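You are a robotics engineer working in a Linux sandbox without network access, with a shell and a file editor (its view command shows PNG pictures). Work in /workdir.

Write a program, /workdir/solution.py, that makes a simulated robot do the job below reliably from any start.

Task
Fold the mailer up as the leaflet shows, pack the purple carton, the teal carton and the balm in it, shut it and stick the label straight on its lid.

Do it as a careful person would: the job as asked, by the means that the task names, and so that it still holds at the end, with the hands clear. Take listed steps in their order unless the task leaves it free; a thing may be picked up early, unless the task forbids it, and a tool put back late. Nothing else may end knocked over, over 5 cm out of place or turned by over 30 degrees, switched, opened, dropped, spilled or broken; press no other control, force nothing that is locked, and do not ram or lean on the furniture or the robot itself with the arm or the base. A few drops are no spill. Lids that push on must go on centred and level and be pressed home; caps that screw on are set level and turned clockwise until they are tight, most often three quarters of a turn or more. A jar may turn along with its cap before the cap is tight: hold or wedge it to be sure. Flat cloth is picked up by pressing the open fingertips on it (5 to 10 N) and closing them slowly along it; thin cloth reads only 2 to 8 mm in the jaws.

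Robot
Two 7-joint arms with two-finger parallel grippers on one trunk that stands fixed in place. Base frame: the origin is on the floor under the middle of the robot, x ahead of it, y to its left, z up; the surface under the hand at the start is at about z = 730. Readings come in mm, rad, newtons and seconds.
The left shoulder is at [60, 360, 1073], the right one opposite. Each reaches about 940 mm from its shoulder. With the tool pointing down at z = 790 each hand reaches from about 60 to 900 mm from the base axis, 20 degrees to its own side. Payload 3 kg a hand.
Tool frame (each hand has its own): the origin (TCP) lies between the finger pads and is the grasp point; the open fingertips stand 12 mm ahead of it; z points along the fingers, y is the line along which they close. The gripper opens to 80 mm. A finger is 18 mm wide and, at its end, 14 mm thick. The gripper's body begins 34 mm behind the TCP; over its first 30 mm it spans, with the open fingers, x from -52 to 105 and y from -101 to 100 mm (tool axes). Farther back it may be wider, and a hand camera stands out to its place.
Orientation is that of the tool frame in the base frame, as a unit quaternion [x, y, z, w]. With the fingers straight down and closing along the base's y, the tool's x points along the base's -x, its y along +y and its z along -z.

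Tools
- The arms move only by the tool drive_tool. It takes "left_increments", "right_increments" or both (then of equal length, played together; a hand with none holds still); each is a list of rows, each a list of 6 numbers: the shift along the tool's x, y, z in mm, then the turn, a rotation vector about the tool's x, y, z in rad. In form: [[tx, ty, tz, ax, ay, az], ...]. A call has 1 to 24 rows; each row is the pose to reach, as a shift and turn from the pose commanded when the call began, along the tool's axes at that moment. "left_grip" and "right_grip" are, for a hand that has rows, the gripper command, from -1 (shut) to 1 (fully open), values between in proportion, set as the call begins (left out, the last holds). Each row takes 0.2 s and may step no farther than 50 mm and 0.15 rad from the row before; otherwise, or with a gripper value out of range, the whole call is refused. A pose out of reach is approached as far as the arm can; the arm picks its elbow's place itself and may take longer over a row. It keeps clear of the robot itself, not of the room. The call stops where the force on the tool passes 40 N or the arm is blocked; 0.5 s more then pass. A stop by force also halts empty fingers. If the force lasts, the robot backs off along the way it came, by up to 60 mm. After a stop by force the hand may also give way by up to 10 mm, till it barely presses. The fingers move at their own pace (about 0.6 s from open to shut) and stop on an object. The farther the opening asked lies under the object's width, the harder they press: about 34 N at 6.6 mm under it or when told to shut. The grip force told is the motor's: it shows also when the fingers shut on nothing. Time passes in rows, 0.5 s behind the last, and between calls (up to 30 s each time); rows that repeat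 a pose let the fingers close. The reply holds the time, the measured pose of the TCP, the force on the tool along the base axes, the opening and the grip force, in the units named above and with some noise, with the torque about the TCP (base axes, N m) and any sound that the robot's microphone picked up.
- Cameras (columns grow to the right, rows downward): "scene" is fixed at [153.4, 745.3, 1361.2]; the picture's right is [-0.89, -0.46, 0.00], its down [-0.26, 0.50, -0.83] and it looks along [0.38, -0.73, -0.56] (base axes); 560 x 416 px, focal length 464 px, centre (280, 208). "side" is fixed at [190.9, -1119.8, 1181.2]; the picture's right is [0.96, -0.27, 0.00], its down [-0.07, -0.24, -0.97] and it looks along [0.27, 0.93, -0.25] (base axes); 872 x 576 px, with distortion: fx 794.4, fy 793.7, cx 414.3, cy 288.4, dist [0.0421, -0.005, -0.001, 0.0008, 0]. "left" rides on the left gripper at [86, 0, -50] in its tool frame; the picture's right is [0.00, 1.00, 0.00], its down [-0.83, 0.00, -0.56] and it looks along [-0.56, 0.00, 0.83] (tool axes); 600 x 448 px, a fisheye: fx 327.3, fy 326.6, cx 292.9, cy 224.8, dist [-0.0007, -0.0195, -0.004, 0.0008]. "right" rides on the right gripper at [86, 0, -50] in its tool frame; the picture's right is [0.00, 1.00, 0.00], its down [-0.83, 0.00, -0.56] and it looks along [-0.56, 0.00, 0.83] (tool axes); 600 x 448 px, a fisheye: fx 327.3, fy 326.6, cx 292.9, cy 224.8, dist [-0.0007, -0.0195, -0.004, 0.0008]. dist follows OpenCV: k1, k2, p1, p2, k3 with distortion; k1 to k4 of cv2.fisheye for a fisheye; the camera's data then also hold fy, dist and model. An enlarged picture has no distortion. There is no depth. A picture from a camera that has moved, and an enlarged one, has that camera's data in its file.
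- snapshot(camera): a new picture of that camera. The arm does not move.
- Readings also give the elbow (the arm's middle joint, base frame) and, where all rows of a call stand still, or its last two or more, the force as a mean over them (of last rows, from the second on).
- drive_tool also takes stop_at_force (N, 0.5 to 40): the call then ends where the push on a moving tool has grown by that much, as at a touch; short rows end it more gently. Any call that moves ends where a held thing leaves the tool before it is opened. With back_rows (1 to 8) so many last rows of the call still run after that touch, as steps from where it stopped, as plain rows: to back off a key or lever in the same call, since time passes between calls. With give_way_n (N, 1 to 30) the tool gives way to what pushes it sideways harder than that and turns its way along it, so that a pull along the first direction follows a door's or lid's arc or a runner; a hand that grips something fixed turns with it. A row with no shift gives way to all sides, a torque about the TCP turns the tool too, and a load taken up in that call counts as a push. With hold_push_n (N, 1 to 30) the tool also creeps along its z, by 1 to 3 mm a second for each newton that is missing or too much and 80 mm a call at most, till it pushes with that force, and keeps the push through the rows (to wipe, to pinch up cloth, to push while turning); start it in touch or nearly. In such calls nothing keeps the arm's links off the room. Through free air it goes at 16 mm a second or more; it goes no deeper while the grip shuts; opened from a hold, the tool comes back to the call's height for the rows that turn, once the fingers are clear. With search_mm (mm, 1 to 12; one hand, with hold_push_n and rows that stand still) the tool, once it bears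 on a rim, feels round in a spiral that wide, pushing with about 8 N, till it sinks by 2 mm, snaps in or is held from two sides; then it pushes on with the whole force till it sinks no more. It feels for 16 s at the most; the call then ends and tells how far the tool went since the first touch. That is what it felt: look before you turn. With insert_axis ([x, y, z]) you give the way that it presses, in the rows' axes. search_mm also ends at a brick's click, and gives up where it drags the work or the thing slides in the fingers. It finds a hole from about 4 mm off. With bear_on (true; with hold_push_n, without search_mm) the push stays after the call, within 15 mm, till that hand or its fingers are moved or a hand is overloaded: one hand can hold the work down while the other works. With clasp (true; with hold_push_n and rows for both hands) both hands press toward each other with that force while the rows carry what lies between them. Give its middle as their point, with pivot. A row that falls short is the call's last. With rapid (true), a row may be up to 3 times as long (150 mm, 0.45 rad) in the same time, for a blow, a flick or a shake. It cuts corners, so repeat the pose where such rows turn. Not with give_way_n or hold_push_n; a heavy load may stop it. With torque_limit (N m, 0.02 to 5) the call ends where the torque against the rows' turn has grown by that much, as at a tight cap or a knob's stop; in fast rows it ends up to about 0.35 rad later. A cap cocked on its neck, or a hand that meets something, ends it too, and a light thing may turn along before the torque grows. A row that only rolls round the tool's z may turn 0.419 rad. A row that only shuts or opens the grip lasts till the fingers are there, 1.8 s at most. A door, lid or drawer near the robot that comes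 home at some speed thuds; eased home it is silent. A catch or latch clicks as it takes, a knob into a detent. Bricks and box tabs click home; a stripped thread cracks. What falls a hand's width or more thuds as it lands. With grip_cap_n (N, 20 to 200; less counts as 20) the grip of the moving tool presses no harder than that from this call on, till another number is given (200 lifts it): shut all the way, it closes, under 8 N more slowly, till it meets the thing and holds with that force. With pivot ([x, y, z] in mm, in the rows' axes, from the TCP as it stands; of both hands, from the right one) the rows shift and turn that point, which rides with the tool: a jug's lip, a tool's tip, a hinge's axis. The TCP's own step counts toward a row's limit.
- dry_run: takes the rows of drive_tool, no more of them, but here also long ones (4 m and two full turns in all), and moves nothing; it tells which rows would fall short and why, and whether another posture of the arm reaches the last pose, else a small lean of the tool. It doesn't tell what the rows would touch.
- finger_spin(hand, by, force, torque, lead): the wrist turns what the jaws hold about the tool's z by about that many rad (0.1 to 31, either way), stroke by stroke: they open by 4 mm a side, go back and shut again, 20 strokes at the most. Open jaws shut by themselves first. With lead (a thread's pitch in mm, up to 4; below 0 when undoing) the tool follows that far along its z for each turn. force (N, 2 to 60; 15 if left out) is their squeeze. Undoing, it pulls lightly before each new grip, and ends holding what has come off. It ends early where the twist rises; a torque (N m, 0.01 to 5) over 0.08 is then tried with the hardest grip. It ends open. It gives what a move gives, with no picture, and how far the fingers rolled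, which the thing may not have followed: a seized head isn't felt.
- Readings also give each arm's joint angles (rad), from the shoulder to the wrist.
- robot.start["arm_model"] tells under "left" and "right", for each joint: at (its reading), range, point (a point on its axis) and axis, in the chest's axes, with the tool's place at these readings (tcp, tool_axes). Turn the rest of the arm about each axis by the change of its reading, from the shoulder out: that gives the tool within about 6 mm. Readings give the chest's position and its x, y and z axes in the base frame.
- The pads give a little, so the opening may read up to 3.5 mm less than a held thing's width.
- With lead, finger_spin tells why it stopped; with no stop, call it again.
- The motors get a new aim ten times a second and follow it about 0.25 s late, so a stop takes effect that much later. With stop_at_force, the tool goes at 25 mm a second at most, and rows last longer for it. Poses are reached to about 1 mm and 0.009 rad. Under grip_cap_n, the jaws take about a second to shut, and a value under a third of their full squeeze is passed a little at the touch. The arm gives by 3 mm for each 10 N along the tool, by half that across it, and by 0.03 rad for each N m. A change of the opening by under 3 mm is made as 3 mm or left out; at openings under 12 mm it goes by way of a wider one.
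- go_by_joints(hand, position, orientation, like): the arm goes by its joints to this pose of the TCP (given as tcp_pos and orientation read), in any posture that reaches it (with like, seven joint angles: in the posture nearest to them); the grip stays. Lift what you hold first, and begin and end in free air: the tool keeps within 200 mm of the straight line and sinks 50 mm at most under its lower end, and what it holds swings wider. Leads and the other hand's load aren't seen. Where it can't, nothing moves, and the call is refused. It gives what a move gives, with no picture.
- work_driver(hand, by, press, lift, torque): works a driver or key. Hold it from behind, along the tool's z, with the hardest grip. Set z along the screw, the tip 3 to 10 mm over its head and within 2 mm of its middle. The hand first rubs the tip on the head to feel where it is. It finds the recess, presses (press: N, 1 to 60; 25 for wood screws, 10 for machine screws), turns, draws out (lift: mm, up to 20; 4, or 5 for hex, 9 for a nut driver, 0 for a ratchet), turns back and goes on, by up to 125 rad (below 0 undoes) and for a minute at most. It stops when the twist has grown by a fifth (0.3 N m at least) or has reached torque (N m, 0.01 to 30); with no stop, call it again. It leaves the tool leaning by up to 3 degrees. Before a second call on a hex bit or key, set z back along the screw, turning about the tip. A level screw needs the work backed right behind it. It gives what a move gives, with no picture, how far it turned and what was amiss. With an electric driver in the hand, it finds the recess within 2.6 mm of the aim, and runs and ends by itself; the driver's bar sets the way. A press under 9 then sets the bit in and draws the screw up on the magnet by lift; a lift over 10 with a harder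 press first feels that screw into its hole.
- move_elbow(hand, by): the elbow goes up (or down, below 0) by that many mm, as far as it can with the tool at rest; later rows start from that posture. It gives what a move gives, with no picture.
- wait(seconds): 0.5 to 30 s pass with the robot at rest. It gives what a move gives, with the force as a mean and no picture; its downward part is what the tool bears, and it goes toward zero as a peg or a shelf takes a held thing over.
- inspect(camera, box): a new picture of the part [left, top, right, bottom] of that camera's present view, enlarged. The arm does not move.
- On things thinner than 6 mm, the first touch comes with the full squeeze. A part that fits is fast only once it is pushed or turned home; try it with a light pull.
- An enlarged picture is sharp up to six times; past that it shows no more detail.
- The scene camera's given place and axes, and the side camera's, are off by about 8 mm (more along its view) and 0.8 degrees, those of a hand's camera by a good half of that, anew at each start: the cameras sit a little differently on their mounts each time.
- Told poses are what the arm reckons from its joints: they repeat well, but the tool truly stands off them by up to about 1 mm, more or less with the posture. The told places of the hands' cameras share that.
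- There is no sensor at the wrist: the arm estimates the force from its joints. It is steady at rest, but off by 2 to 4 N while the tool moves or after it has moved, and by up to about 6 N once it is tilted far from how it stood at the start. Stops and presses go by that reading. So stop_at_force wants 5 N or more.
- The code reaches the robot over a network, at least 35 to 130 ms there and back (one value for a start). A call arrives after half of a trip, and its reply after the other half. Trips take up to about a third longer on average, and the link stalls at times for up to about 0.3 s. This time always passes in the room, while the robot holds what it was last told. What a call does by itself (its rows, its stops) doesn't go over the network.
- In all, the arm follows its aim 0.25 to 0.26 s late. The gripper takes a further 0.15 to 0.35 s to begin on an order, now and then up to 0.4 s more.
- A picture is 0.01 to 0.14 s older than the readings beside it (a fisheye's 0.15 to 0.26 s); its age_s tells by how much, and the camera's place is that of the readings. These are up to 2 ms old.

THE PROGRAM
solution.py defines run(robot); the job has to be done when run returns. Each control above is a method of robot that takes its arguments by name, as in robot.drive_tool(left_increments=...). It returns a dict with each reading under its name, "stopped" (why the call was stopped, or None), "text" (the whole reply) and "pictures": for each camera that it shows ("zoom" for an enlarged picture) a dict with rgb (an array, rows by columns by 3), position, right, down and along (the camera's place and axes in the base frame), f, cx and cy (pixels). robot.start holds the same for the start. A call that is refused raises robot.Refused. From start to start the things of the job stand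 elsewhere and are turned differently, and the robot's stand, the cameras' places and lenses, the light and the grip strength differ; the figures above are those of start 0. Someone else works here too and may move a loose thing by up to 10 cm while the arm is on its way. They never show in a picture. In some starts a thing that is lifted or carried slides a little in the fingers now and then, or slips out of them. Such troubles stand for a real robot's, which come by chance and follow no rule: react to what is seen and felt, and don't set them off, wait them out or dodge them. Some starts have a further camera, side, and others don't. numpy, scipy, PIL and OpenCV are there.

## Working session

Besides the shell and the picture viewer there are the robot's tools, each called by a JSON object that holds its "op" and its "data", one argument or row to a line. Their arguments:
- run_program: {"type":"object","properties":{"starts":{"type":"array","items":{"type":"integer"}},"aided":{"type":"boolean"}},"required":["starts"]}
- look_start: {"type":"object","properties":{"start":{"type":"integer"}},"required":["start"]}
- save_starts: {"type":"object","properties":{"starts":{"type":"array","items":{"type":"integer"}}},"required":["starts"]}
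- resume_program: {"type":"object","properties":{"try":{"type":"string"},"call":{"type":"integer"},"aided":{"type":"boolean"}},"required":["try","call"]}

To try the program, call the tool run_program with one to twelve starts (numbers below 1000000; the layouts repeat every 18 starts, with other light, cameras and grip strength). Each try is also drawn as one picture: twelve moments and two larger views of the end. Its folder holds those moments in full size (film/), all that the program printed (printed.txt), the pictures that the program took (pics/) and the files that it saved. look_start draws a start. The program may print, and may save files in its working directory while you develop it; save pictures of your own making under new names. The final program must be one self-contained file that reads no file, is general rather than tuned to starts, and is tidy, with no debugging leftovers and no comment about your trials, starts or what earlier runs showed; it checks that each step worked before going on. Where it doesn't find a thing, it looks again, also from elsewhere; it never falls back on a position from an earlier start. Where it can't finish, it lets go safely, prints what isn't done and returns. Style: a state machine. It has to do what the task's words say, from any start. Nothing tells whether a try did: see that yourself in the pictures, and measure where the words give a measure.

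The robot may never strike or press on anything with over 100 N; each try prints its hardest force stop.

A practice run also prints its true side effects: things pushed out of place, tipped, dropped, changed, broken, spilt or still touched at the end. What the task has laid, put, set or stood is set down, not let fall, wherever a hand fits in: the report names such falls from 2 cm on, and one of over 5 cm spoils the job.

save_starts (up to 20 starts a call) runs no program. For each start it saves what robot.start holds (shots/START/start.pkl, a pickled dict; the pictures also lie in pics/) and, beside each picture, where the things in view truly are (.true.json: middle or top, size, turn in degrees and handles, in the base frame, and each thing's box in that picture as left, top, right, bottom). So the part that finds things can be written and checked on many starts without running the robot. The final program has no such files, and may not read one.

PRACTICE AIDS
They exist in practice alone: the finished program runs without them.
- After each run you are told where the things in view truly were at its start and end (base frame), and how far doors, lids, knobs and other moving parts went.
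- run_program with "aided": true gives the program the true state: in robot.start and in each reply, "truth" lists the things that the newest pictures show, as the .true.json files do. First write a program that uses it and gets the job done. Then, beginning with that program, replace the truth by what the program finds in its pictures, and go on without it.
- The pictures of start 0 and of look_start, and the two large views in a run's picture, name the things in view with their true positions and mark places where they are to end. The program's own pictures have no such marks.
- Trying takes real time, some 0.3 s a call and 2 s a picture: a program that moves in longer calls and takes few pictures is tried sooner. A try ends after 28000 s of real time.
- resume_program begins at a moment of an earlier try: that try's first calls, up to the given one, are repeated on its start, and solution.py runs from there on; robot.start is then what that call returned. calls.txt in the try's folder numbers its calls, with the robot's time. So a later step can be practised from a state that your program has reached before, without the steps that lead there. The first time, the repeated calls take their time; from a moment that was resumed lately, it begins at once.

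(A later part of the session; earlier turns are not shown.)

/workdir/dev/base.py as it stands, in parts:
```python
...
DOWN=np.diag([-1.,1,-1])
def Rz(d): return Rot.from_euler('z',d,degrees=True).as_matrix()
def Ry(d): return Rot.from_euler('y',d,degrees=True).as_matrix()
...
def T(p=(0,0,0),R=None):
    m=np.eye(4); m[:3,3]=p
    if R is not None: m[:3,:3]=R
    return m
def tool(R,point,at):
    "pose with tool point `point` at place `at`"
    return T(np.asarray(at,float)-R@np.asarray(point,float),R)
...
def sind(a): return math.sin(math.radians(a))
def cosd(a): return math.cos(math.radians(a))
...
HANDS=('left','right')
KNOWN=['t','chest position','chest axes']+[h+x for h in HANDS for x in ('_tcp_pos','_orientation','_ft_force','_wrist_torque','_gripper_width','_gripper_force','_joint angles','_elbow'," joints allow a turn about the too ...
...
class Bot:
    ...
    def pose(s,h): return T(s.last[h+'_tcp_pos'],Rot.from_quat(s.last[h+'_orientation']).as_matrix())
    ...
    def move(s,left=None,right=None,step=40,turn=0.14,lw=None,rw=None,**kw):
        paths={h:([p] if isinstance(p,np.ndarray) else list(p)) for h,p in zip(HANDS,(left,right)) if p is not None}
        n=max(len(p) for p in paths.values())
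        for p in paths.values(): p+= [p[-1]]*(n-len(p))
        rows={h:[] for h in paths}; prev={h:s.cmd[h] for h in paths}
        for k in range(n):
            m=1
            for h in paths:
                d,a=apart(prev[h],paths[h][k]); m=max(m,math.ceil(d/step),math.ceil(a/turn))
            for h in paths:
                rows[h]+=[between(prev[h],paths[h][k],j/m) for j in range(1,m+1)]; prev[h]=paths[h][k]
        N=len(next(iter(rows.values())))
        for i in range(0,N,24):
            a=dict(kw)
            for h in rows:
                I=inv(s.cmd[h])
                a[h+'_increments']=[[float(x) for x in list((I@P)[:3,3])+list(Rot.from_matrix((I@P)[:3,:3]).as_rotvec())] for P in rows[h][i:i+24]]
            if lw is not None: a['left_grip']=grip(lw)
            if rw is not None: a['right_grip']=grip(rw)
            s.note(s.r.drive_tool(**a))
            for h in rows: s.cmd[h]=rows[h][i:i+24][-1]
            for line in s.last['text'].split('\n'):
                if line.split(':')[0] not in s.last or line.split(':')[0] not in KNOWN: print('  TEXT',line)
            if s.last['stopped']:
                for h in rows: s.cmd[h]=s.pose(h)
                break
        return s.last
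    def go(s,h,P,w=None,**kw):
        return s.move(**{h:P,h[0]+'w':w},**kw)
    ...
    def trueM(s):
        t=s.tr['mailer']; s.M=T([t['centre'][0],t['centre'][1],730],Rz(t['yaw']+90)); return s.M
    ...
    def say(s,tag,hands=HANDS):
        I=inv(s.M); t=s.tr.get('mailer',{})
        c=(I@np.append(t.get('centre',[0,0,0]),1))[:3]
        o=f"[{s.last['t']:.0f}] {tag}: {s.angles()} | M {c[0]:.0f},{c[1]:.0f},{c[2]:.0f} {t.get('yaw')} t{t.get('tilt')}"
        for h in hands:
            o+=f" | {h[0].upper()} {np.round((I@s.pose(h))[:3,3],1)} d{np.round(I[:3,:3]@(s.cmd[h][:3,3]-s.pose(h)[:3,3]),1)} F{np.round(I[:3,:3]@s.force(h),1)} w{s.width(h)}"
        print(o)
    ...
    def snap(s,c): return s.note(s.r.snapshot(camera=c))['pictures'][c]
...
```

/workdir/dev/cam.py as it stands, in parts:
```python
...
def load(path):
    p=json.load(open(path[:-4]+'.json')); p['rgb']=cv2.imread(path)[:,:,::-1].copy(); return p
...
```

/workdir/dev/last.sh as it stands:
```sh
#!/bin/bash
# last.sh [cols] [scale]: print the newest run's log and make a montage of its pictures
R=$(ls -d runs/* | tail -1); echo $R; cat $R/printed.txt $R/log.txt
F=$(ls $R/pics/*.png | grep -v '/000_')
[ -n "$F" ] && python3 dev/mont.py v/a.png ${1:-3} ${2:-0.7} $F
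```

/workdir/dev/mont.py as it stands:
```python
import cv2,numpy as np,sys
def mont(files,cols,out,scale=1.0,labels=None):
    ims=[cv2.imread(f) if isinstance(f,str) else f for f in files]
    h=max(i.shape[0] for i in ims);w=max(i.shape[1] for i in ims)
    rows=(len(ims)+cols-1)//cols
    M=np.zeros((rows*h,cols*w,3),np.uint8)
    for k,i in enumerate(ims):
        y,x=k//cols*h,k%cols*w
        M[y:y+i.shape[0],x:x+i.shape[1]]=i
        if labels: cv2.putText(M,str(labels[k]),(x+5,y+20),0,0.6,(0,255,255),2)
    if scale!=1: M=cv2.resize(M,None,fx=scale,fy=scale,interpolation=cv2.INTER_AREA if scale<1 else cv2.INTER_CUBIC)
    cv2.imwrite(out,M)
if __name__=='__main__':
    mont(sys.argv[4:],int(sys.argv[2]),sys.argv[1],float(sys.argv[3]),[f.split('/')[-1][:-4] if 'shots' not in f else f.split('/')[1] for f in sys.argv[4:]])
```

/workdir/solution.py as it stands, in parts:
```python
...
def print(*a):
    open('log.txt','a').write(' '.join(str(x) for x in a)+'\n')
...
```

View /workdir/v/a.png

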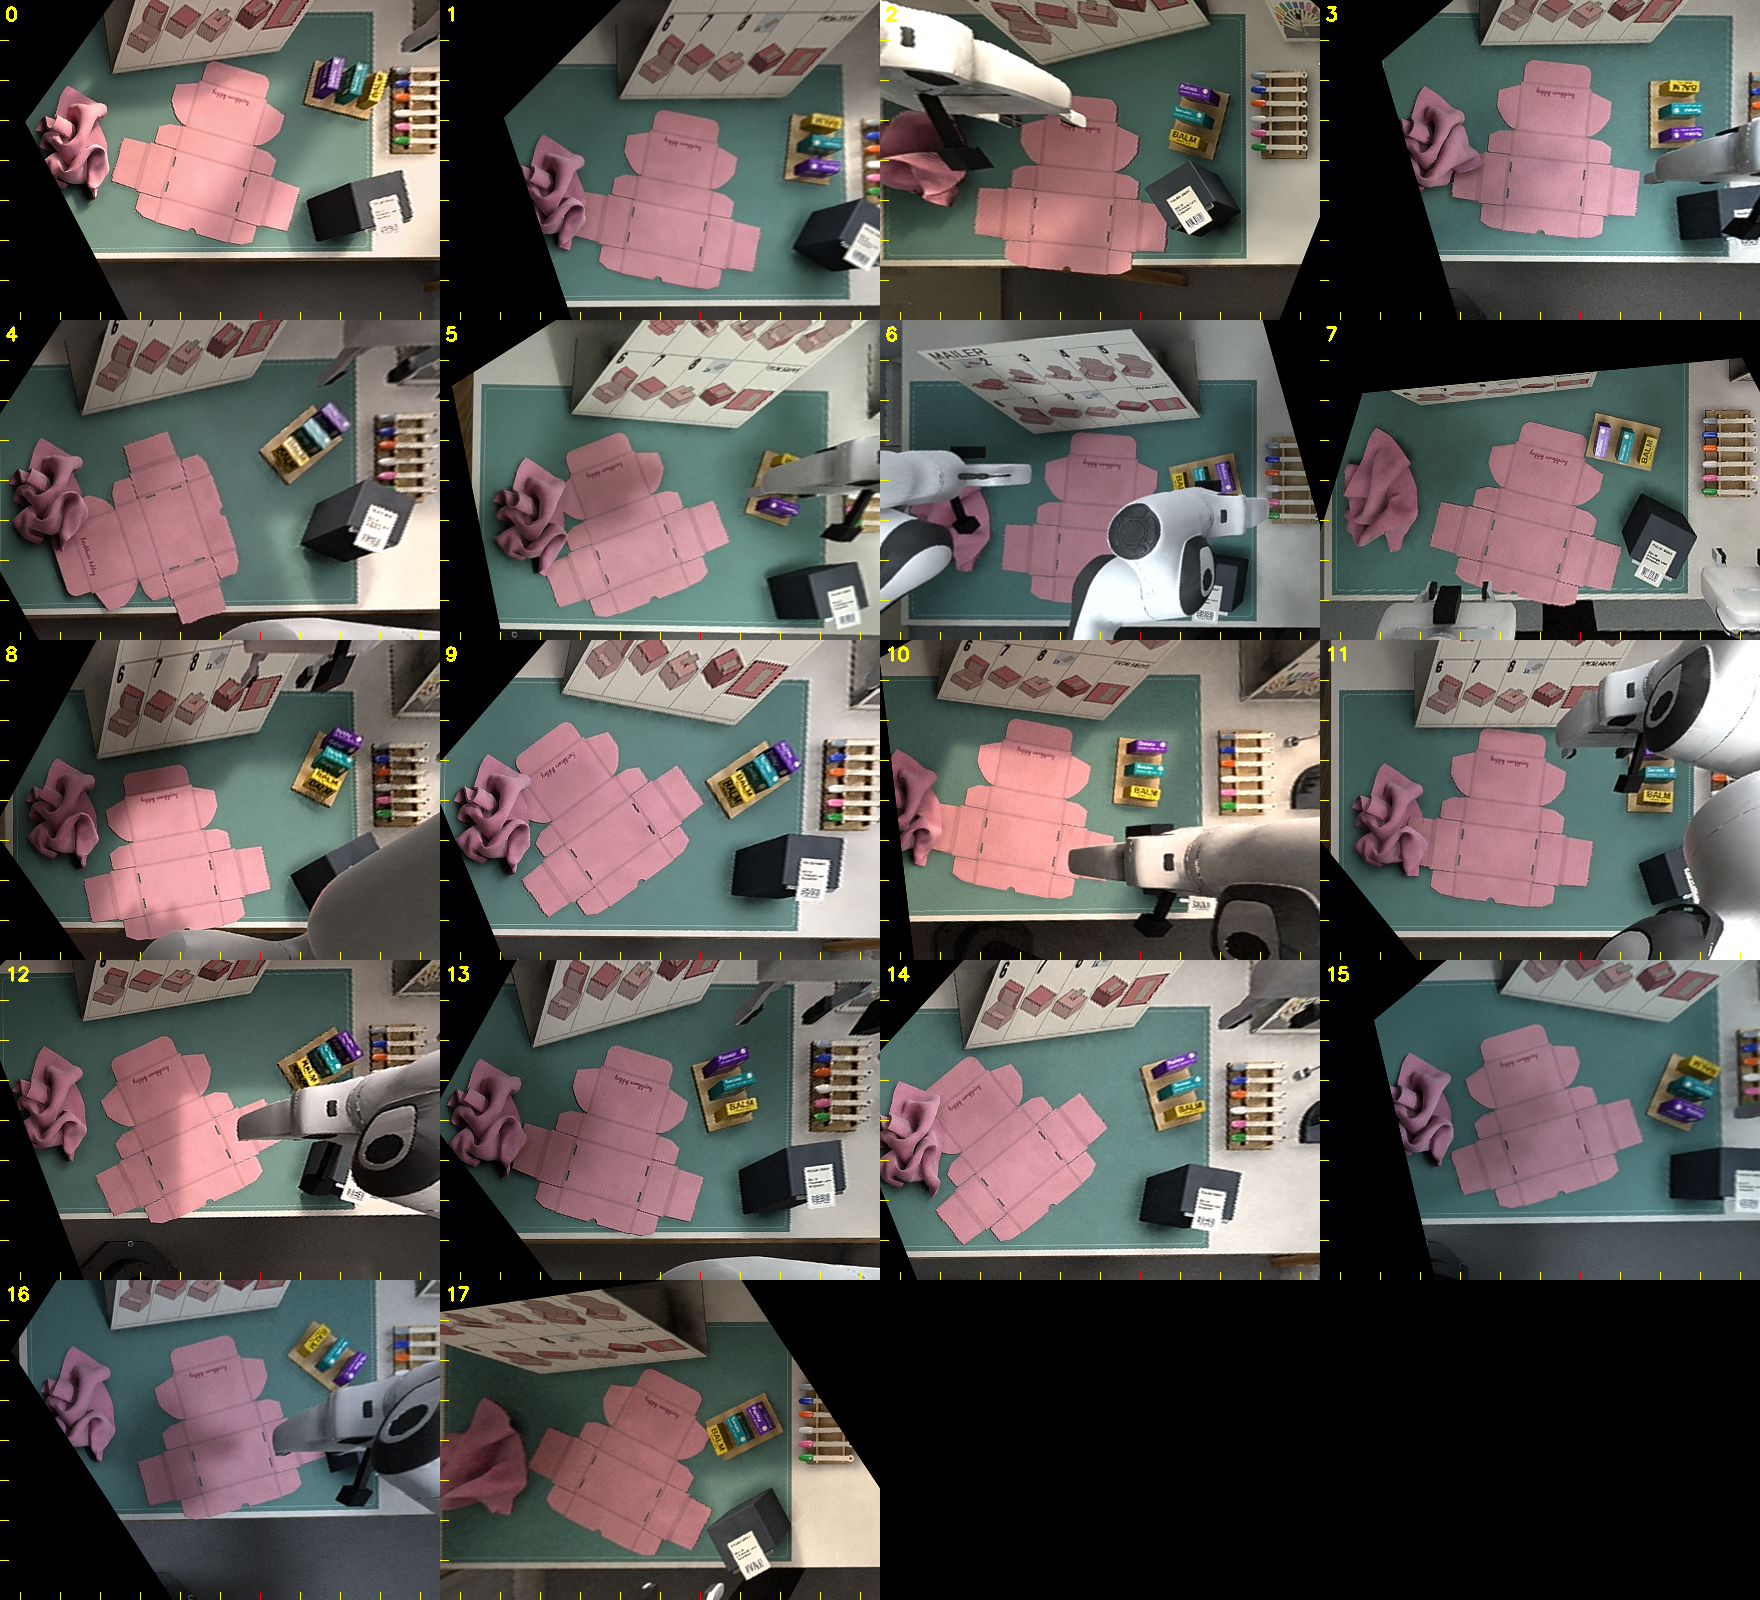

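```bash
cd /workdir; python3 - <<'E'
import json
d=json.load(open('/workdir/shots/0/pics/000_left.true.json'))
print(d.keys())
for k,v in d.items():
    if isinstance(v,list):
        for t in v: print(str(t)[:300])
    else: print(k,str(v)[:300])
E
cat runs/011_start0/log.txt | head -30; sed -n '/^def run/,$p' runs/011_start0/solution.py
```

```text
dict_keys(['time_s', 'things'])
time_s 0.0
{'name': 'mailer', 'centre': [529.0, 147.0, 731.0], 'size': [196.0, 123.0, 3.0], 'yaw': -106.0, 'tilt': 0, 'foot_top_z': [730.0, 733.0], 'box': [198, 50, 389, 185]}
{'name': 'purple carton', 'centre': [774.0, -134.0, 749.0], 'size': [74.0, 27.0, 27.0], 'yaw': -12.0, 'tilt': 0, 'foot_top_z': [736.0, 763.0], 'box': [110, 253, 136, 297]}
{'name': 'mailer inside', 'top': [533.0, 146.0, 733.0], 'size': [152.0, 96.0], 'yaw': -106.0}
{'name': 'teal carton', 'centre': [760.0, -189.0, 749.0], 'size': [74.0, 27.0, 27.0], 'yaw': -15.0, 'tilt': 0, 'foot_top_z': [736.0, 763.0], 'box': [82, 245, 108, 290]}
{'name': 'balm', 'centre': [746.0, -244.0, 747.0], 'size': [70.0, 26.0, 22.0], 'yaw': -18.0, 'tilt': 0, 'foot_top_z': [736.0, 758.0], 'box': [59, 239, 81, 279]}
{'name': 'label', 'centre': [410.0, -187.0, 805.0], 'size': [60.0, 90.0, 0.0], 'yaw': -76.0, 'tilt': 0, 'foot_top_z': [804.0, 806.0], 'box': [-27, 11, 59, 126]}
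{'name': 'label feeder', 'centre': [447.0, -178.0, 767.0], 'size': [120.0, 118.0, 75.0], 'yaw': -76.0, 'tilt': 0, 'foot_top_z': [730.0, 805.0], 'box': [-28, 7, 117, 163]}
{'name': 'swatch stick', 'centre': [624.0, -368.0, 748.0], 'size': [136.0, 17.0, 5.0], 'yaw': 89.0, 'tilt': 0, 'foot_top_z': [745.0, 750.0], 'box': [-14, 195, 27, 208]}
{'name': 'swatch stick', 'centre': [658.0, -368.0, 748.0], 'size': [136.0, 17.0, 5.0], 'yaw': 90.0, 'tilt': 0, 'foot_top_z': [745.0, 750.0], 'box': [-8, 214, 33, 223]}
{'name': 'mailer front wall', 'centre': [440.0, 173.0, 731.0], 'moves': 'turns', 'axis': [0.28, 0.96, 0.0], 'pivot': [470.0, 165.0, 731.0], 'now': 0.0, 'shut_open': [90.0, 0.0], 'box': [217, -2, 405, 97]}
{'name': 'swatch stick', 'centre': [691.0, -368.0, 748.0], 'size': [136.0, 17.0, 5.0], 'yaw': 91.0, 'tilt': 0, 'foot_top_z': [745.0, 750.0], 'box': [-1, 229, 39, 237]}
{'name': 'mailer back wall', 'centre': [618.0, 121.0, 731.0], 'moves': 'turns', 'axis': [-0.28, -0.96, 0.0], 'pivot': [588.0, 130.0, 731.0], 'now': -0.0, 'shut_open': [90.0, 0.0], 'box': [194, 144, 347, 222]}
{'name': 'mailer left outer wall', 'centre': [565.0, 272.0, 731.0], 'moves': 'turns', 'axis': [0.96, -0.28, 0.0], 'pivot': [556.0, 242.0, 731.0], 'now': 0.0, 'shut_open': [90.0, 0.0], 'box': [345, 94, 435, 199]}
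{'name': 'mailer right outer wall', 'centre': [492.0, 23.0, 731.0], 'moves': 'turns', 'axis': [-0.96, 0.28, 0.0], 'pivot': [501.0, 53.0, 731.0], 'now': 0.0, 'shut_open': [90.0, 0.0], 'box': [152, 33, 221, 148]}
{'name': 'mailer left front ear', 'centre': [475.0, 291.0, 731.0], 'handles': [[485.0, 311.0, 731.0]], 'moves': 'turns', 'axis': [0.96, -0.28, 0.0], 'pivot': [465.0, 265.0, 731.0], 'now': -0.0, 'shut_open': [90.0, 0.0], 'box': [378, 47, 441, 110]}
{'name': 'mailer right front ear', 'centre': [406.0, 56.0, 731.0], 'handles': [[404.0, 33.0, 731.0]], 'moves': 'turns', 'axis': [-0.96, 0.28, 0.0], 'pivot': [412.0, 83.0, 731.0], 'now': -0.0, 'shut_open': [90.0, 0.0], 'box': [173, -6, 235, 52]}
[6] hold:  | M -0,1,2 -106.0 t0 | L [-86.6 118.5 74.3] d[0.6 0.2 -0.2] F[0.3 0.3 0.6] w80.1 | R [-61.9 -62.7 16.7] d[-0.1 -0.5 -9.3] F[-4.0 -4.5 18.9] w80.1
[8] above:  | M -0,1,2 -106.0 t0 | L [-85.7 118.2 22.1] d[-0.3 0.5 -0.0] F[-1.2 0.1 1.8] w80.1 | R [-61.8 -62.6 16.7] d[-0.2 -0.6 -9.3] F[-3.8 -3.9 18.0] w80.1
[9] down:  | M -0,1,2 -106.0 t0 | L [-85.7 118.7 15.1] d[-0.3 0.0 -1.0] F[-0.9 -0.4 2.3] w79.8 | R [-61.8 -62.6 16.7] d[-0.2 -0.6 -9.3] F[-3.7 -3.7 17.8] w80.1
[10] u:  | M -0,1,2 -106.0 t0 | L [-85.7 113.4 14.5] d[-0.3 -5.2 -0.4] F[-1.8 13.9 2.9] w80.1 | R [-61.8 -62.6 16.7] d[-0.2 -0.6 -9.3] F[-4.0 -4.5 18.6] w80.1
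[11] a3: LFE=2.2 | M 0,0,2 -106.0 t0 | L [-85.7 113.0 17.0] d[-0.3 -4.9 0.1] F[-2.0 14.1 1.3] w80.1
[12] a6: LFE=5.7 | M 0,0,2 -106.0 t0 | L [-85.7 112.7 20.7] d[-0.3 -4.9 -0.5] F[-1.2 11.6 1.5] w80.1
[14] a10: LFE=10.0 | M 0,0,2 -106.0 t0 | L [-85.6 112.0 24.7] d[-0.4 -4.7 -0.5] F[-0.5 11.8 2.8] w80.1
[15] a15: LFE=14.7 | M 0,0,2 -106.0 t0 | L [-85.5 110.9 29.3] d[-0.5 -4.5 -0.6] F[-2.3 13.7 2.3] w80.1
[16] a20: LFE=19.5 | M 0,0,1 -106.0 t0 | L [-85.7 109.5 33.9] d[-0.3 -4.5 -0.9] F[-1.4 12.0 3.1] w80.1
[17] a25: LFE=25.1 | M 0,0,1 -106.0 t0 | L [-85.6 107.6 39.2] d[-0.4 -4.3 -1.9] F[-0.9 12.4 3.4] w80.1
[18] a30: LFE=30.0 | M 0,0,1 -106.0 t0 | L [-85.7 105.1 43.5] d[-0.3 -3.9 -2.2] F[-1.6 12.5 4.5] w80.1
[19] a35: LFE=34.6 | M 0,0,1 -106.0 t0 | L [-85.7 103.0 47.2] d[-0.3 -4.3 -2.0] F[-1.8 11.4 4.4] w80.1
[21] a40: LFE=39.8 | M 0,0,1 -106.0 t0 | L [-85.5 100.0 51.5] d[-0.5 -4.1 -2.7] F[-3.0 9.7 6.1] w80.1
[22] a45: LFE=44.3 | M 0,0,1 -106.0 t0 | L [-85.5 96.8 54.9] d[-0.5 -4.0 -2.7] F[-4.1 10.6 7.8] w80.1
[23] a50: LFE=49.5 | M 0,0,1 -106.0 t0 | L [-85.5 93.0 58.4] d[-0.5 -3.6 -3.1] F[-3.4 8.8 8.5] w80.1
[26] back: LFE=30.0 | M 0,0,1 -106.0 t0 | L [-85.6 105.1 43.5] d[-0.4 -3.9 -2.2] F[-1.3 10.6 7.1] w80.1
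[27] release: LFE=22.2 | M 0,0,2 -106.0 t0 | L [-85.4 109.2 46.0] d[-0.6 -0.7 -0.4] F[-1.1 0.7 0.1] w80.1
[38] wait: LFE=22.2 | M 0,0,2 -106.0 t0 | L [-85.5 109.2 45.9] d[-0.5 -0.7 -0.3] F[-1.1 0.7 0.1] w80.1
[41] push22: LFE=22.2 | M 0,0,2 -106.0 t0 | L [-85.5 110.6 27.2] d[-0.5 -0.7 -0.6] F[-0.3 1.1 0.3] w80.1
[42] push34: LFE=31.7 | M 0,0,2 -106.0 t0 | L [-85.8 105.0 37.4] d[-0.2 -0.7 -0.3] F[-1.7 4.1 3.0] w80.1
[43] push46: LFE=44.4 | M 0,0,2 -106.0 t0 | L [-85.4 97.6 46.7] d[-0.6 -0.9 -0.6] F[0.7 2.4 1.7] w80.1
[44] push58: LFE=56.7 | M 0,0,2 -106.0 t0 | L [-86.0 88.1 53.4] d[0.0 -0.8 0.0] F[-1.4 2.3 1.1] w80.1
[45] push70: LFE=68.5 | M 0,0,2 -106.0 t0 | L [-85.8 77.7 58.8] d[-0.2 -1.0 -0.2] F[0.3 1.6 0.2] w80.1
[49] release: LFE=32.2 | M 0,0,2 -106.0 t0 | L [-85.5 131.6 58.8] d[-0.5 0.0 -0.2] F[1.1 -0.4 0.6] w80.1
[59] wait: LFE=32.2 | M 0,0,2 -106.0 t0 | L [-85.5 131.5 58.9] d[-0.5 0.1 -0.3] F[1.1 -0.5 0.6] w80.1
[62] push32: LFE=32.2 | M 0,0,2 -106.0 t0 | L [-85.8 105.9 35.8] d[-0.2 -0.5 -0.3] F[0.3 0.5 1.7] w80.1
[63] push46: LFE=46.2 | M 0,0,2 -106.0 t0 | L [-85.6 96.5 47.1] d[-0.4 -0.2 -0.6] F[-1.4 0.4 0.0] w80.1
[65] push61: LFE=60.3 | M 0,0,2 -106.0 t0 | L [-85.4 85.3 55.8] d[-0.6 -0.5 -0.8] F[-1.1 1.2 -1.0] w80.1
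[66] push75: LFE=75.1 | M 0,0,2 -106.0 t0 | L [-85.9 71.6 60.5] d[-0.1 -0.2 -0.2] F[-1.3 1.3 -1.0] w80.1
[68] push90: LFE=88.5 | M 0,0,2 -106.0 t0 | L [-85.6 59.0 64.8] d[-0.4 -1.8 -2.7] F[-0.9 7.2 5.0] w80.1
def run(robot):
    b=Bot(robot); M=b.trueM()
    b.snap('left')
    Rh=Rx(10)@Rz(90)@DOWN
    H=lambda z: M@tool(Rh,[9,0,12],[-62,-70,z])
    def P(tilt,w,vb,zb,u=-86):
        R=Rx(-tilt)@DOWN
        return M@tool(R,[0,w/2,12],[u,vb,zb])
    b.move(left=P(3,80,158,60),right=H(60))
    b.go('right',H(10))
    b.go('right',H(-6),step=3); b.say('hold')
    h='left'
    b.settle(h,P(3,80,158,8)); b.say('above')
    b.go(h,P(3,80,158,0)); b.say('down')
    b.go(h,P(3,80,147.5,0),step=3); b.say('u')
    def arc(a,pre=4.5,low=0): 
        L=57-pre
        return P(3,80,95+L*cosd(a),L*sind(a)+min(a,10)*0.1-low)
    for a in (3,6,10,15,20,25,30,35,40,45,50):
        b.go(h,arc(a),step=2); b.say('a%d'%a,[h])
    b.go(h,[arc(a) for a in (45,40,35,30)],step=2); b.say('back',[h])
    b.go(h,arc(30,-4),step=2); b.say('release',[h])
    b.note(robot.wait(seconds=10)); b.say('wait',[h])
    b.zoom('side',[-60,100,30],300)
    # push with the pad from below the edge
    for A in (70,90,110,130):
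        a0=b.tr['mailer left front ear']['now']
        b.go(h,[T([0,0,30])@b.cmd[h],P(3,80,160,80),P(3,80,160,max(2,57*sind(a0)-9))])
        for a in np.linspace(a0,A,5):
            b.go(h,P(3,80,95+(57*cosd(a) if a<90 else 48*cosd(a))+1.5,max(2,57*sind(a)-9) if a<90 else 48*sind(a)),step=4); b.say('push%d'%a,[h])
        b.go(h,T(M[:3,:3]@[0,55,0])@b.cmd[h],step=4); b.say('release',[h])
        b.note(robot.wait(seconds=10)); b.say('wait',[h])
    b.note(robot.wait(seconds=30)); b.say('wait',[h])
    b.note(robot.wait(seconds=30)); b.say('wait',[h])
    b.zoom('side',[-60,100,30],300)
```

```bash
cd /workdir; python3 - <<'E'
s=open('dev/base.py').read()
s=s.replace("if line.split(':')[0] not in s.last or line.split(':')[0] not in KNOWN: print('  TEXT',line)","if line.split(':')[0] not in KNOWN and 'stops so far' not in line and 'ruth' not in line: print('  TEXT',line[:200])")
open('dev/base.py','w').write(s)
E
cat dev/base.py > solution.py; cat >> solution.py <<'E'
def run(robot):
    b=Bot(robot); M=b.trueM()
    Rh=Ry(-20)@DOWN
    H=lambda M,z: M@tool(Rh,[9,0,12],[-15,0,z])
    b.move(left=T([600,330,1000],DOWN),right=H(M,150))
    b.go('right',H(M,10))
    b.go('right',H(M,-5),step=3); b.say('hold')
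    M2=T([447,140,730])
    b.go('right',H(M2,-5),step=8,turn=0.03); M=b.trueM(); b.say('dragged'); print(M)
    h='left'
    b.go(h,T([640,160,1060],DOWN)); b.snap('left')
    def P(a,L,v=0):
        return M@tool(DOWN,[9,0,12],[61.5+L*cosd(a),v,L*sind(a)-0.3+min(a,5)*0.1-4*sind(a)**2])
    b.go(h,P(0,246)@T([0,0,-15])); b.say('above')
    b.go(h,P(0,246),step=4); b.say('down')
    b.go(h,P(0,235),step=3); b.say('in')
    for a in (1,2,4,7,10,15,20,25,30,40,50,60):
        b.go(h,P(a,235),step=5); b.say('a%d'%a,[h])
    b.snap('side')
E
```

```text
(no output)
```

{"op": "run_program", "data": {
  "starts": [0],
  "aided": true
}}

```text
start 0: the program ran to its end; ended at 34 s after 22 calls; force stops 1, the hardest at 40 N; side effects: swap box is still touched; picture: runs/015_start0/film.png
truly, at the start (base frame, mm): mailer middle [529.0, 147.0, 731.0], turned -106.0 degrees; purple carton middle [774.0, -134.0, 749.0], turned -12.0 degrees; mailer inside top [533.0, 146.0, 733.0], turned -106.0 degrees; teal carton middle [760.0, -189.0, 749.0], turned -15.0 degrees; balm middle [746.0, -244.0, 747.0], turned -18.0 degrees; label middle [410.0, -187.0, 805.0], turned -76.0 degrees; label feeder middle [447.0, -178.0, 767.0], turned -76.0 degrees; swatch stick middle [624.0, -368.0, 748.0], turned 89.0 degrees; swatch stick middle [658.0, -368.0, 748.0], turned 90.0 degrees; mailer front wall middle [440.0, 173.0, 731.0], turned to 0.0 degrees (shut 90.0, open 0.0); swatch stick middle [691.0, -368.0, 748.0], turned 91.0 degrees; mailer back wall middle [618.0, 121.0, 731.0], turned to -0.0 degrees (shut 90.0, open 0.0); mailer left outer wall middle [565.0, 272.0, 731.0], turned to 0.0 degrees (shut 90.0, open 0.0); mailer right outer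 wall middle [492.0, 23.0, 731.0], turned to 0.0 degrees (shut 90.0, open 0.0); mailer left front ear middle [475.0, 291.0, 731.0], turned to -0.0 degrees (shut 90.0, open 0.0); mailer right front ear middle [406.0, 56.0, 731.0], turned to -0.0 degrees (shut 90.0, open 0.0)
truly, at the end (base frame, mm): mailer middle [459.0, 144.0, 731.0], turned -99.0 degrees; purple carton middle [774.0, -134.0, 749.0], turned -12.0 degrees; mailer inside top [463.0, 143.0, 733.0], turned -99.0 degrees; teal carton middle [760.0, -189.0, 749.0], turned -15.0 degrees; balm middle [746.0, -244.0, 747.0], turned -18.0 degrees; label middle [410.0, -187.0, 805.0], turned -76.0 degrees; mailer front wall middle [367.0, 158.0, 732.0], turned to 0.0 degrees (shut 90.0, open 0.0); mailer back wall middle [551.0, 130.0, 731.0], turned to -0.0 degrees (shut 90.0, open 0.0); mailer right outer wall middle [439.0, 15.0, 732.0], turned to 0.0 degrees (shut 90.0, open 0.0); mailer right front ear middle [350.0, 36.0, 732.0], turned to 0.0 degrees (shut 90.0, open 0.0); mailer left outer wall middle [478.0, 272.0, 732.0], turned to 0.0 degrees (shut 90.0, open 0.0); mailer left front ear middle [386.0, 278.0, 732.0], turned to 0.0 degrees (shut 90.0, open 0.0); mailer right wall top middle [434.0, -19.0, 732.0], turned to -0.0 degrees (shut 90.0, open 0.0); mailer right back ear middle [531.0, 9.0, 732.0], turned to 0.0 degrees (shut 90.0, open 0.0); mailer left back ear middle [567.0, 251.0, 732.0], turned to 0.0 degrees (shut 90.0, open 0.0); mailer left wall top middle [483.0, 307.0, 732.0], turned to -0.0 degrees (shut 90.0, open 0.0)
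truly, parts that move: mailer front wall turns from 90 (shut) to 0 (open) degrees: 0 at the start, 0 to 0 on the way, 0 at the end; mailer back wall turns from 90 (shut) to 0 (open) degrees: -0 at the start, -0 to -0 on the way, -0 at the end; mailer left outer wall turns from 90 (shut) to 0 (open) degrees: 0 at the start, 0 to 0 on the way, 0 at the end; mailer right outer wall turns from 90 (shut) to 0 (open) degrees: 0 at the start, 0 to 0 on the way, 0 at the end; mailer left front ear turns from 90 (shut) to 0 (open) degrees: -0 at the start, -0 to -0 on the way, 0 at the end; mailer right front ear turns from 90 (shut) to 0 (open) degrees: -0 at the start, -0 to -0 on the way, 0 at the end; mailer right back ear turns from 90 (shut) to 0 (open) degrees: 0 at the start, 0 to 0 on the way, 0 at the end; mailer left back ear turns from 90 (shut) to 0 (open) degrees: 0 at the start, 0 to 0 on the way, 0 at the end
```

```bash
cd /workdir; dev/last.sh 2 1
```

```text
runs/015_start0
[6] hold:  | M -0,1,1 -106.0 t0 | L [17.5 195.1 270.2] d[0.3 0.4 -0.2] F[0.2 0.2 1.7] w80.1 | R [-10.6 1.3 17.5] d[-0.1 -1.3 -8.1] F[-0.9 -5.2 16.2] w80.1
[9] dragged:  | M 0,-0,1 -99.0 t0 | L [106.9 206.0 270.0] d[0.2 0.3 0.0] F[0.2 -0.6 1.7] w80.1 | R [-20.9 -4.9 17.8] d[-4.0 -2.0 -8.4] F[4.6 -0.7 17.7] w79.8
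[[1.0 0.2 0.0 462.0]
 [-0.2 1.0 -0.0 143.0]
 [-0.0 0.0 1.0 730.0]
 [0.0 0.0 0.0 1.0]]
[13] above:  | M 0,-0,1 -99.0 t0 | L [316.3 -0.2 26.6] d[0.2 0.2 0.1] F[0.4 1.3 1.0] w80.1 | R [-21.6 -5.1 17.4] d[-3.3 -1.8 -8.0] F[4.2 2.1 15.3] w79.8
[14] down:  | M 0,-0,1 -99.0 t0 | L [316.2 0.3 11.9] d[0.3 -0.3 -0.2] F[-0.5 1.3 2.3] w80.1 | R [-21.6 -5.1 17.4] d[-3.3 -1.8 -8.0] F[4.4 1.3 14.8] w79.8
  TEXT stopped in row 4 (right hand): the force on the tool passed its limit at 40 N (the readings are from after the stop); the commanded pose is now the measured one
[16] in:  | M -3,-0,2 -98.0 t0 | L [306.4 -0.2 12.0] d[0.0 0.0 0.0] F[0.5 1.2 2.0] w80.1 | R [-23.5 -5.7 17.9] d[-1.4 -1.2 -8.5] F[-1.1 -0.6 -0.9] w80.1
[16] a1:  | M -4,0,2 -98.0 t0 | L [305.8 0.3 15.6] d[-0.3 -0.3 0.3] F[0.7 0.8 1.4] w80.1
[17] a2:  | M -4,0,2 -98.0 t0 | L [305.9 -0.1 20.8] d[-0.5 0.1 -0.7] F[-0.8 1.1 1.2] w80.1
[18] a4:  | M -4,0,2 -98.0 t0 | L [305.5 -0.0 27.9] d[-0.5 0.0 0.6] F[-0.7 1.0 -0.6] w80.1
[19] a7:  | M -4,0,2 -98.0 t0 | L [304.6 -0.2 41.1] d[-0.8 0.2 -0.3] F[0.1 1.9 -0.5] w80.1
[20] a10:  | M -4,0,2 -98.0 t0 | L [302.1 0.5 52.4] d[-0.2 -0.5 0.5] F[-0.5 0.4 1.0] w80.1
[22] a15:  | M -4,0,2 -98.0 t0 | L [297.5 0.3 72.8] d[-0.0 -0.3 -0.0] F[0.6 0.8 0.5] w80.1
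[24] a20:  | M -4,0,2 -98.0 t0 | L [291.5 -0.0 92.0] d[-0.2 0.0 0.1] F[-0.1 2.6 -0.8] w80.1
[25] a25:  | M -4,0,2 -98.0 t0 | L [283.8 -0.3 110.8] d[-0.4 0.3 0.0] F[-0.5 0.5 0.6] w80.1
[27] a30:  | M -4,0,2 -99.0 t0 | L [274.8 -0.1 128.5] d[-0.8 0.1 0.2] F[-1.1 2.7 0.8] w80.1
[29] a40:  | M -4,0,2 -98.0 t0 | L [250.4 0.2 161.8] d[0.2 -0.2 -0.2] F[0.5 1.7 -0.4] w80.1
[32] a50:  | M -3,1,1 -98.0 t0 | L [222.0 0.4 190.3] d[-0.4 -0.4 -0.4] F[-0.2 1.3 0.4] w80.1
[34] a60:  | M -3,1,1 -99.0 t0 | L [188.2 0.2 212.5] d[-0.2 -0.2 0.2] F[-0.1 0.4 0.2] w80.1
```

```bash
cd /workdir; cat runs/015_start0/calls.txt | head -12; cat dev/base.py > solution.py; cat >> solution.py <<'E'
def run(robot):
    b=Bot(robot); M=b.trueM()
    def two(M,z): return dict(left=M@tool(Rz(-90)@DOWN,[0,0,12],[0,130,z]),right=M@tool(Rz(90)@DOWN,[0,0,12],[0,-130,z]))
    b.move(**two(M,150),lw=40,rw=40)
    b.move(**two(M,10))
    b.move(**two(M,-2),step=3); b.say('hold')
    M2=T([447,140,730])
    b.move(**two(M2,-2),step=8,turn=0.03); M=b.trueM(); b.say('dragged'); print(M)
    b.move(**two(M2,100),lw=80,rw=80); M=b.trueM(); print(M)
    h='left'
    b.go(h,T([640,160,1060],DOWN)); b.snap('left')
    def P(a,L,v=0):
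        return M@tool(DOWN,[9,0,12],[61.5+L*cosd(a),v,L*sind(a)-0.3+min(a,5)*0.1-4*sind(a)**2])
    for lean in (0,20):
        M=b.trueM()
        Rh=Ry(-lean)@DOWN
        H=lambda M,z: M@tool(Rh,[9,0,12],[-15,0,z])
        b.go('right',H(M,30))
        b.go('right',H(M,8))
        b.go('right',H(M,-5),step=3); b.say('hold')
        b.go(h,P(0,246)@T([0,0,-15]))
        b.go(h,P(0,246),step=4); b.say('down')
        for L in (239,237,235,233,231,229,227):
            b.go(h,P(0,L),step=2); b.say('in %d'%L)
            if b.last['stopped']: break
        b.go(h,P(0,246)); b.say('out')
        b.go('right',H(M,30))
E
```

```text
1 2.8 s drive_tool
2 4.2 s drive_tool
3 5.7 s drive_tool
4 8.6 s drive_tool
5 10.1 s drive_tool
6 10.2 s snapshot
7 12.6 s drive_tool
8 13.9 s drive_tool
9 15.7 s drive_tool
10 16.4 s drive_tool
11 17.2 s drive_tool
12 18.2 s drive_tool
```

{"op": "run_program", "data": {
  "starts": [0],
  "aided": true
}}

```text
start 0: the program ran to its end; ended at 46 s after 34 calls; force stops 1, the hardest at 40 N; side effects: none; picture: runs/016_start0/film.png
truly, at the start (base frame, mm): mailer middle [529.0, 147.0, 731.0], turned -106.0 degrees; purple carton middle [774.0, -134.0, 749.0], turned -12.0 degrees; mailer inside top [533.0, 146.0, 733.0], turned -106.0 degrees; teal carton middle [760.0, -189.0, 749.0], turned -15.0 degrees; balm middle [746.0, -244.0, 747.0], turned -18.0 degrees; label middle [410.0, -187.0, 805.0], turned -76.0 degrees; label feeder middle [447.0, -178.0, 767.0], turned -76.0 degrees; swatch stick middle [624.0, -368.0, 748.0], turned 89.0 degrees; swatch stick middle [658.0, -368.0, 748.0], turned 90.0 degrees; mailer front wall middle [440.0, 173.0, 731.0], turned to 0.0 degrees (shut 90.0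, open 0.0); swatch stick middle [691.0, -368.0, 748.0], turned 91.0 degrees; mailer back wall middle [618.0, 121.0, 731.0], turned to -0.0 degrees (shut 90.0, open 0.0); mailer left outer wall middle [565.0, 272.0, 731.0], turned to 0.0 degrees (shut 90.0, open 0.0); mailer right outer wall middle [492.0, 23.0, 731.0], turned to 0.0 degrees (shut 90.0, open 0.0); mailer left front ear middle [475.0, 291.0, 731.0], turned to -0.0 degrees (shut 90.0, open 0.0); mailer right front ear middle [406.0, 56.0, 731.0], turned to -0.0 degrees (shut 90.0, open 0.0)
truly, at the end (base frame, mm): mailer middle [439.0, 145.0, 732.0], turned -92.0 degrees; purple carton middle [774.0, -134.0, 749.0], turned -12.0 degrees; mailer inside top [443.0, 144.0, 733.0], turned -92.0 degrees; teal carton middle [760.0, -189.0, 749.0], turned -15.0 degrees; balm middle [746.0, -244.0, 747.0], turned -18.0 degrees; label middle [410.0, -187.0, 805.0], turned -76.0 degrees; mailer tuck flap middle [711.0, 135.0, 732.0], turned to -0.0 degrees (shut 90.0, open 0.0); mailer front wall middle [347.0, 148.0, 732.0], turned to 0.0 degrees (shut 90.0, open 0.0); mailer back wall middle [533.0, 141.0, 732.0], turned to -0.0 degrees (shut 90.0, open 0.0); mailer left outer wall middle [444.0, 274.0, 732.0], turned to 0.0 degrees (shut 90.0, open 0.0); mailer right outer wall middle [435.0, 15.0, 732.0], turned to 0.0 degrees (shut 90.0, open 0.0); mailer lid middle [624.0, 138.0, 732.0], turned to 0.0 degrees (shut 90.0, open 0.0); mailer left front ear middle [352.0, 270.0, 732.0], turned to 0.0 degrees (shut 90.0, open 0.0); mailer left back ear middle [536.0, 264.0, 732.0], turned to 0.0 degrees (shut 90.0, open 0.0); mailer right front ear middle [343.0, 26.0, 732.0], turned to 0.0 degrees (shut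 90.0, open 0.0); mailer right back ear middle [527.0, 19.0, 732.0], turned to 0.0 degrees (shut 90.0, open 0.0)
truly, parts that move: mailer front wall turns from 90 (shut) to 0 (open) degrees: 0 at the start, 0 to 0 on the way, 0 at the end; mailer back wall turns from 90 (shut) to 0 (open) degrees: -0 at the start, -0 to -0 on the way, -0 at the end; mailer left outer wall turns from 90 (shut) to 0 (open) degrees: 0 at the start, 0 to 0 on the way, 0 at the end; mailer right outer wall turns from 90 (shut) to 0 (open) degrees: 0 at the start, 0 to 0 on the way, 0 at the end; mailer left front ear turns from 90 (shut) to 0 (open) degrees: -0 at the start, -0 to -0 on the way, 0 at the end; mailer right front ear turns from 90 (shut) to 0 (open) degrees: -0 at the start, -0 to -0 on the way, 0 at the end; mailer left wall top turns from 90 (shut) to 0 (open) degrees: 0 at the start, 0 to 0.1 on the way, 0.1 at the end; mailer right wall top turns from 90 (shut) to 0 (open) degrees: 0 at the start, 0 to 0.1 on the way, 0.1 at the end
```

```bash
cd /workdir; dev/last.sh 2 1
```

```text
runs/016_start0
[6] hold:  | M -0,1,1 -106.0 t0 | L [-0.0 129.3 14.9] d[0.0 0.7 -4.9] F[-4.4 1.2 12.1] w39.8 | R [0.3 -129.6 15.3] d[-0.3 -0.4 -5.3] F[-1.6 -5.2 12.0] w40.0
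[10] dragged:  | M 0,0,1 -92.0 t0 | L [-12.0 126.4 15.0] d[-2.4 0.2 -5.0] F[5.8 0.9 12.4] w39.3 | R [-2.3 -131.3 15.5] d[-3.0 -2.0 -5.5] F[3.6 2.1 12.0] w39.5
[[1.0 0.0 0.0 457.0]
 [-0.0 1.0 -0.0 143.0]
 [-0.0 0.0 1.0 730.0]
 [0.0 0.0 0.0 1.0]]
[[1.0 0.0 0.0 456.0]
 [-0.0 1.0 -0.0 142.0]
 [-0.0 0.0 1.0 730.0]
 [0.0 0.0 0.0 1.0]]
[19] hold:  | M -0,1,1 -92.0 t0 | L [182.7 24.8 330.1] d[0.5 -0.4 -0.1] F[0.7 0.9 1.3] w79.8 | R [-5.6 1.6 15.5] d[-0.4 -1.6 -8.5] F[-3.9 -2.5 17.3] w79.8
[24] down:  | M -0,1,1 -92.0 t0 | L [316.8 0.1 12.2] d[-0.3 -0.1 -0.5] F[1.0 1.9 -0.1] w79.8 | R [-5.6 1.6 15.5] d[-0.4 -1.6 -8.5] F[-4.0 -2.7 17.9] w79.8
[26] in 239:  | M -0,1,1 -92.0 t0 | L [309.6 -0.7 12.2] d[-0.1 0.7 -0.5] F[0.1 0.3 2.6] w79.8 | R [-5.5 1.6 15.5] d[-0.5 -1.6 -8.5] F[-3.8 -2.4 17.8] w79.8
[26] in 237:  | M -0,1,1 -92.0 t0 | L [309.4 -0.6 12.2] d[-1.9 0.6 -0.5] F[6.3 -0.1 2.0] w79.8 | R [-5.5 1.6 15.5] d[-0.5 -1.6 -8.5] F[-4.2 -2.5 18.0] w79.8
[28] in 235:  | M -1,1,1 -92.0 t0 | L [308.8 0.5 12.0] d[-3.3 -0.5 -0.3] F[10.4 0.6 -0.4] w79.8 | R [-6.3 1.6 15.3] d[0.3 -1.6 -8.3] F[-4.7 -2.7 18.7] w79.6
[28] in 233:  | M -2,1,1 -92.0 t0 | L [306.9 1.1 12.3] d[-3.4 -1.1 -0.6] F[9.5 2.3 0.1] w79.8 | R [-7.3 2.4 15.5] d[1.3 -2.4 -8.5] F[-5.9 -0.4 18.8] w79.3
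[29] in 231: L=0.5 | M -3,1,1 -92.0 t0 | L [306.7 1.2 13.9] d[-5.2 -1.2 -2.2] F[13.2 1.7 -0.5] w79.8 | R [-7.4 2.5 15.5] d[1.4 -2.5 -8.5] F[-6.3 -0.7 19.3] w79.3
  TEXT stopped in row 2 (right hand): the force on the tool passed its limit at 40 N (the readings are from after the stop); the commanded pose is now the measured one
[30] in 229: L=0.4 | M -5,1,2 -92.0 t0 | L [305.3 1.3 13.8] d[0.0 0.0 0.0] F[-1.2 0.8 1.3] w79.8 | R [-7.4 2.8 15.7] d[1.4 -2.8 -8.7] F[-1.3 -0.7 -0.2] w79.6
[31] out: L=0.4 | M -5,1,1 -92.0 t0 | L [317.0 -0.0 12.1] d[-0.5 0.0 -0.4] F[-0.4 1.7 1.5] w79.8 | R [-7.7 3.2 15.6] d[1.7 -3.2 -8.6] F[-1.6 -1.0 -0.4] w79.6
[35] hold: L=0.4 | M -0,0,1 -92.0 t0 | L [322.1 -1.1 12.1] d[-0.6 0.2 -0.4] F[1.3 1.4 2.2] w79.8 | R [-12.1 3.1 18.1] d[1.5 -3.1 -8.7] F[0.1 0.6 1.2] w79.6
[38] down: L=0.4 | M -0,0,2 -92.0 t0 | L [317.1 -0.6 12.8] d[-0.6 0.6 -1.1] F[-1.3 0.8 -0.1] w79.8 | R [-12.2 3.0 18.1] d[1.6 -3.0 -8.7] F[-0.8 0.4 2.2] w79.6
[40] in 239: L=0.4 | M -0,0,2 -92.0 t0 | L [309.7 -0.8 12.3] d[-0.2 0.8 -0.6] F[0.5 -0.4 0.6] w79.8 | R [-12.2 3.0 18.1] d[1.6 -3.0 -8.7] F[-0.5 0.4 1.5] w79.6
[40] in 237:  | M -1,1,2 -92.0 t0 | L [308.3 -0.0 12.5] d[-0.8 0.0 -0.8] F[0.7 -0.4 0.2] w79.8 | R [-12.3 3.0 18.1] d[1.7 -3.0 -8.7] F[-0.1 0.7 1.3] w79.6
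[41] in 235:  | M -4,1,2 -92.0 t0 | L [305.8 0.3 12.2] d[-0.3 -0.3 -0.5] F[0.2 -0.1 1.2] w79.8 | R [-12.3 3.0 18.1] d[1.7 -3.0 -8.7] F[-0.6 0.4 1.9] w79.6
[42] in 233:  | M -5,1,2 -92.0 t0 | L [304.4 0.0 12.1] d[-0.9 -0.0 -0.4] F[0.0 -0.2 0.8] w79.8 | R [-12.2 3.0 18.1] d[1.6 -3.0 -8.7] F[-0.4 0.4 1.6] w79.6
[43] in 231:  | M -7,1,2 -92.0 t0 | L [302.3 0.1 12.1] d[-0.8 -0.1 -0.4] F[-0.4 0.2 1.1] w79.8 | R [-12.2 3.0 18.1] d[1.6 -3.0 -8.7] F[-0.2 0.6 1.4] w79.6
[44] in 229:  | M -10,1,1 -92.0 t0 | L [300.1 0.2 12.4] d[-0.6 -0.2 -0.7] F[-0.2 1.1 2.0] w79.8 | R [-12.3 3.0 18.1] d[1.7 -3.0 -8.7] F[-0.5 0.4 1.9] w79.6
[45] in 227:  | M -12,1,1 -92.0 t0 | L [297.9 -0.0 12.4] d[-0.4 0.0 -0.7] F[0.4 0.5 1.9] w79.8 | R [-12.3 3.1 18.1] d[1.7 -3.1 -8.7] F[-0.2 0.4 1.9] w79.6
[46] out:  | M -12,2,1 -92.0 t0 | L [317.2 -0.2 12.5] d[-0.7 0.2 -0.8] F[0.8 1.8 0.9] w79.8 | R [-12.3 3.1 18.1] d[1.7 -3.1 -8.7] F[-0.6 0.1 1.4] w79.6
```

```bash
cd /workdir; sed -n 1,10p runs/016_start0/calls.txt; python3 - <<'E'
s=open('dev/base.py').read()
s=s.replace("for h in rows: s.cmd[h]=s.pose(h)\n","for h in (HANDS if 'force on the tool passed' in s.last['text'] else rows): s.cmd[h]=s.pose(h)\n")
open('dev/base.py','w').write(s)
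E
cat dev/base.py > solution.py; cat >> solution.py <<'E'
def run(robot):
    b=Bot(robot); M=b.trueM()
    h='left'
    def P(a,L,v=0):
        return M@tool(DOWN,[9,0,12],[61.5+L*cosd(a)+1.5*sind(a),v,L*sind(a)+min(a,5)*0.1-4*sind(a)**2])
    Rh=Ry(-20)@DOWN
    H=lambda M,z: M@tool(Rh,[9,0,12],[-15,0,z])
    b.go('right',H(M,30))
    b.go('right',H(M,8))
    b.go('right',H(M,-3),step=3); b.say('hold')
    b.go(h,P(0,246)@T([0,0,-15]))
    b.go(h,P(0,246),step=4); b.say('down')
    b.go(h,P(0,236),step=3); b.say('in')
    for a in (1,2,4,7,10,15,20,25,30,40,50,60,70,80):
        b.go(h,P(a,236),step=5); b.say('a%d'%a,[h])
        if a==40: b.snap('side')
    b.snap('side')
E
```

```text
1 3.4 s drive_tool
2 4.8 s drive_tool
3 6.1 s drive_tool
4 9.7 s drive_tool
5 10.9 s drive_tool
6 13.8 s drive_tool
7 13.9 s snapshot
8 16.9 s drive_tool
9 17.6 s drive_tool
10 19.2 s drive_tool
```

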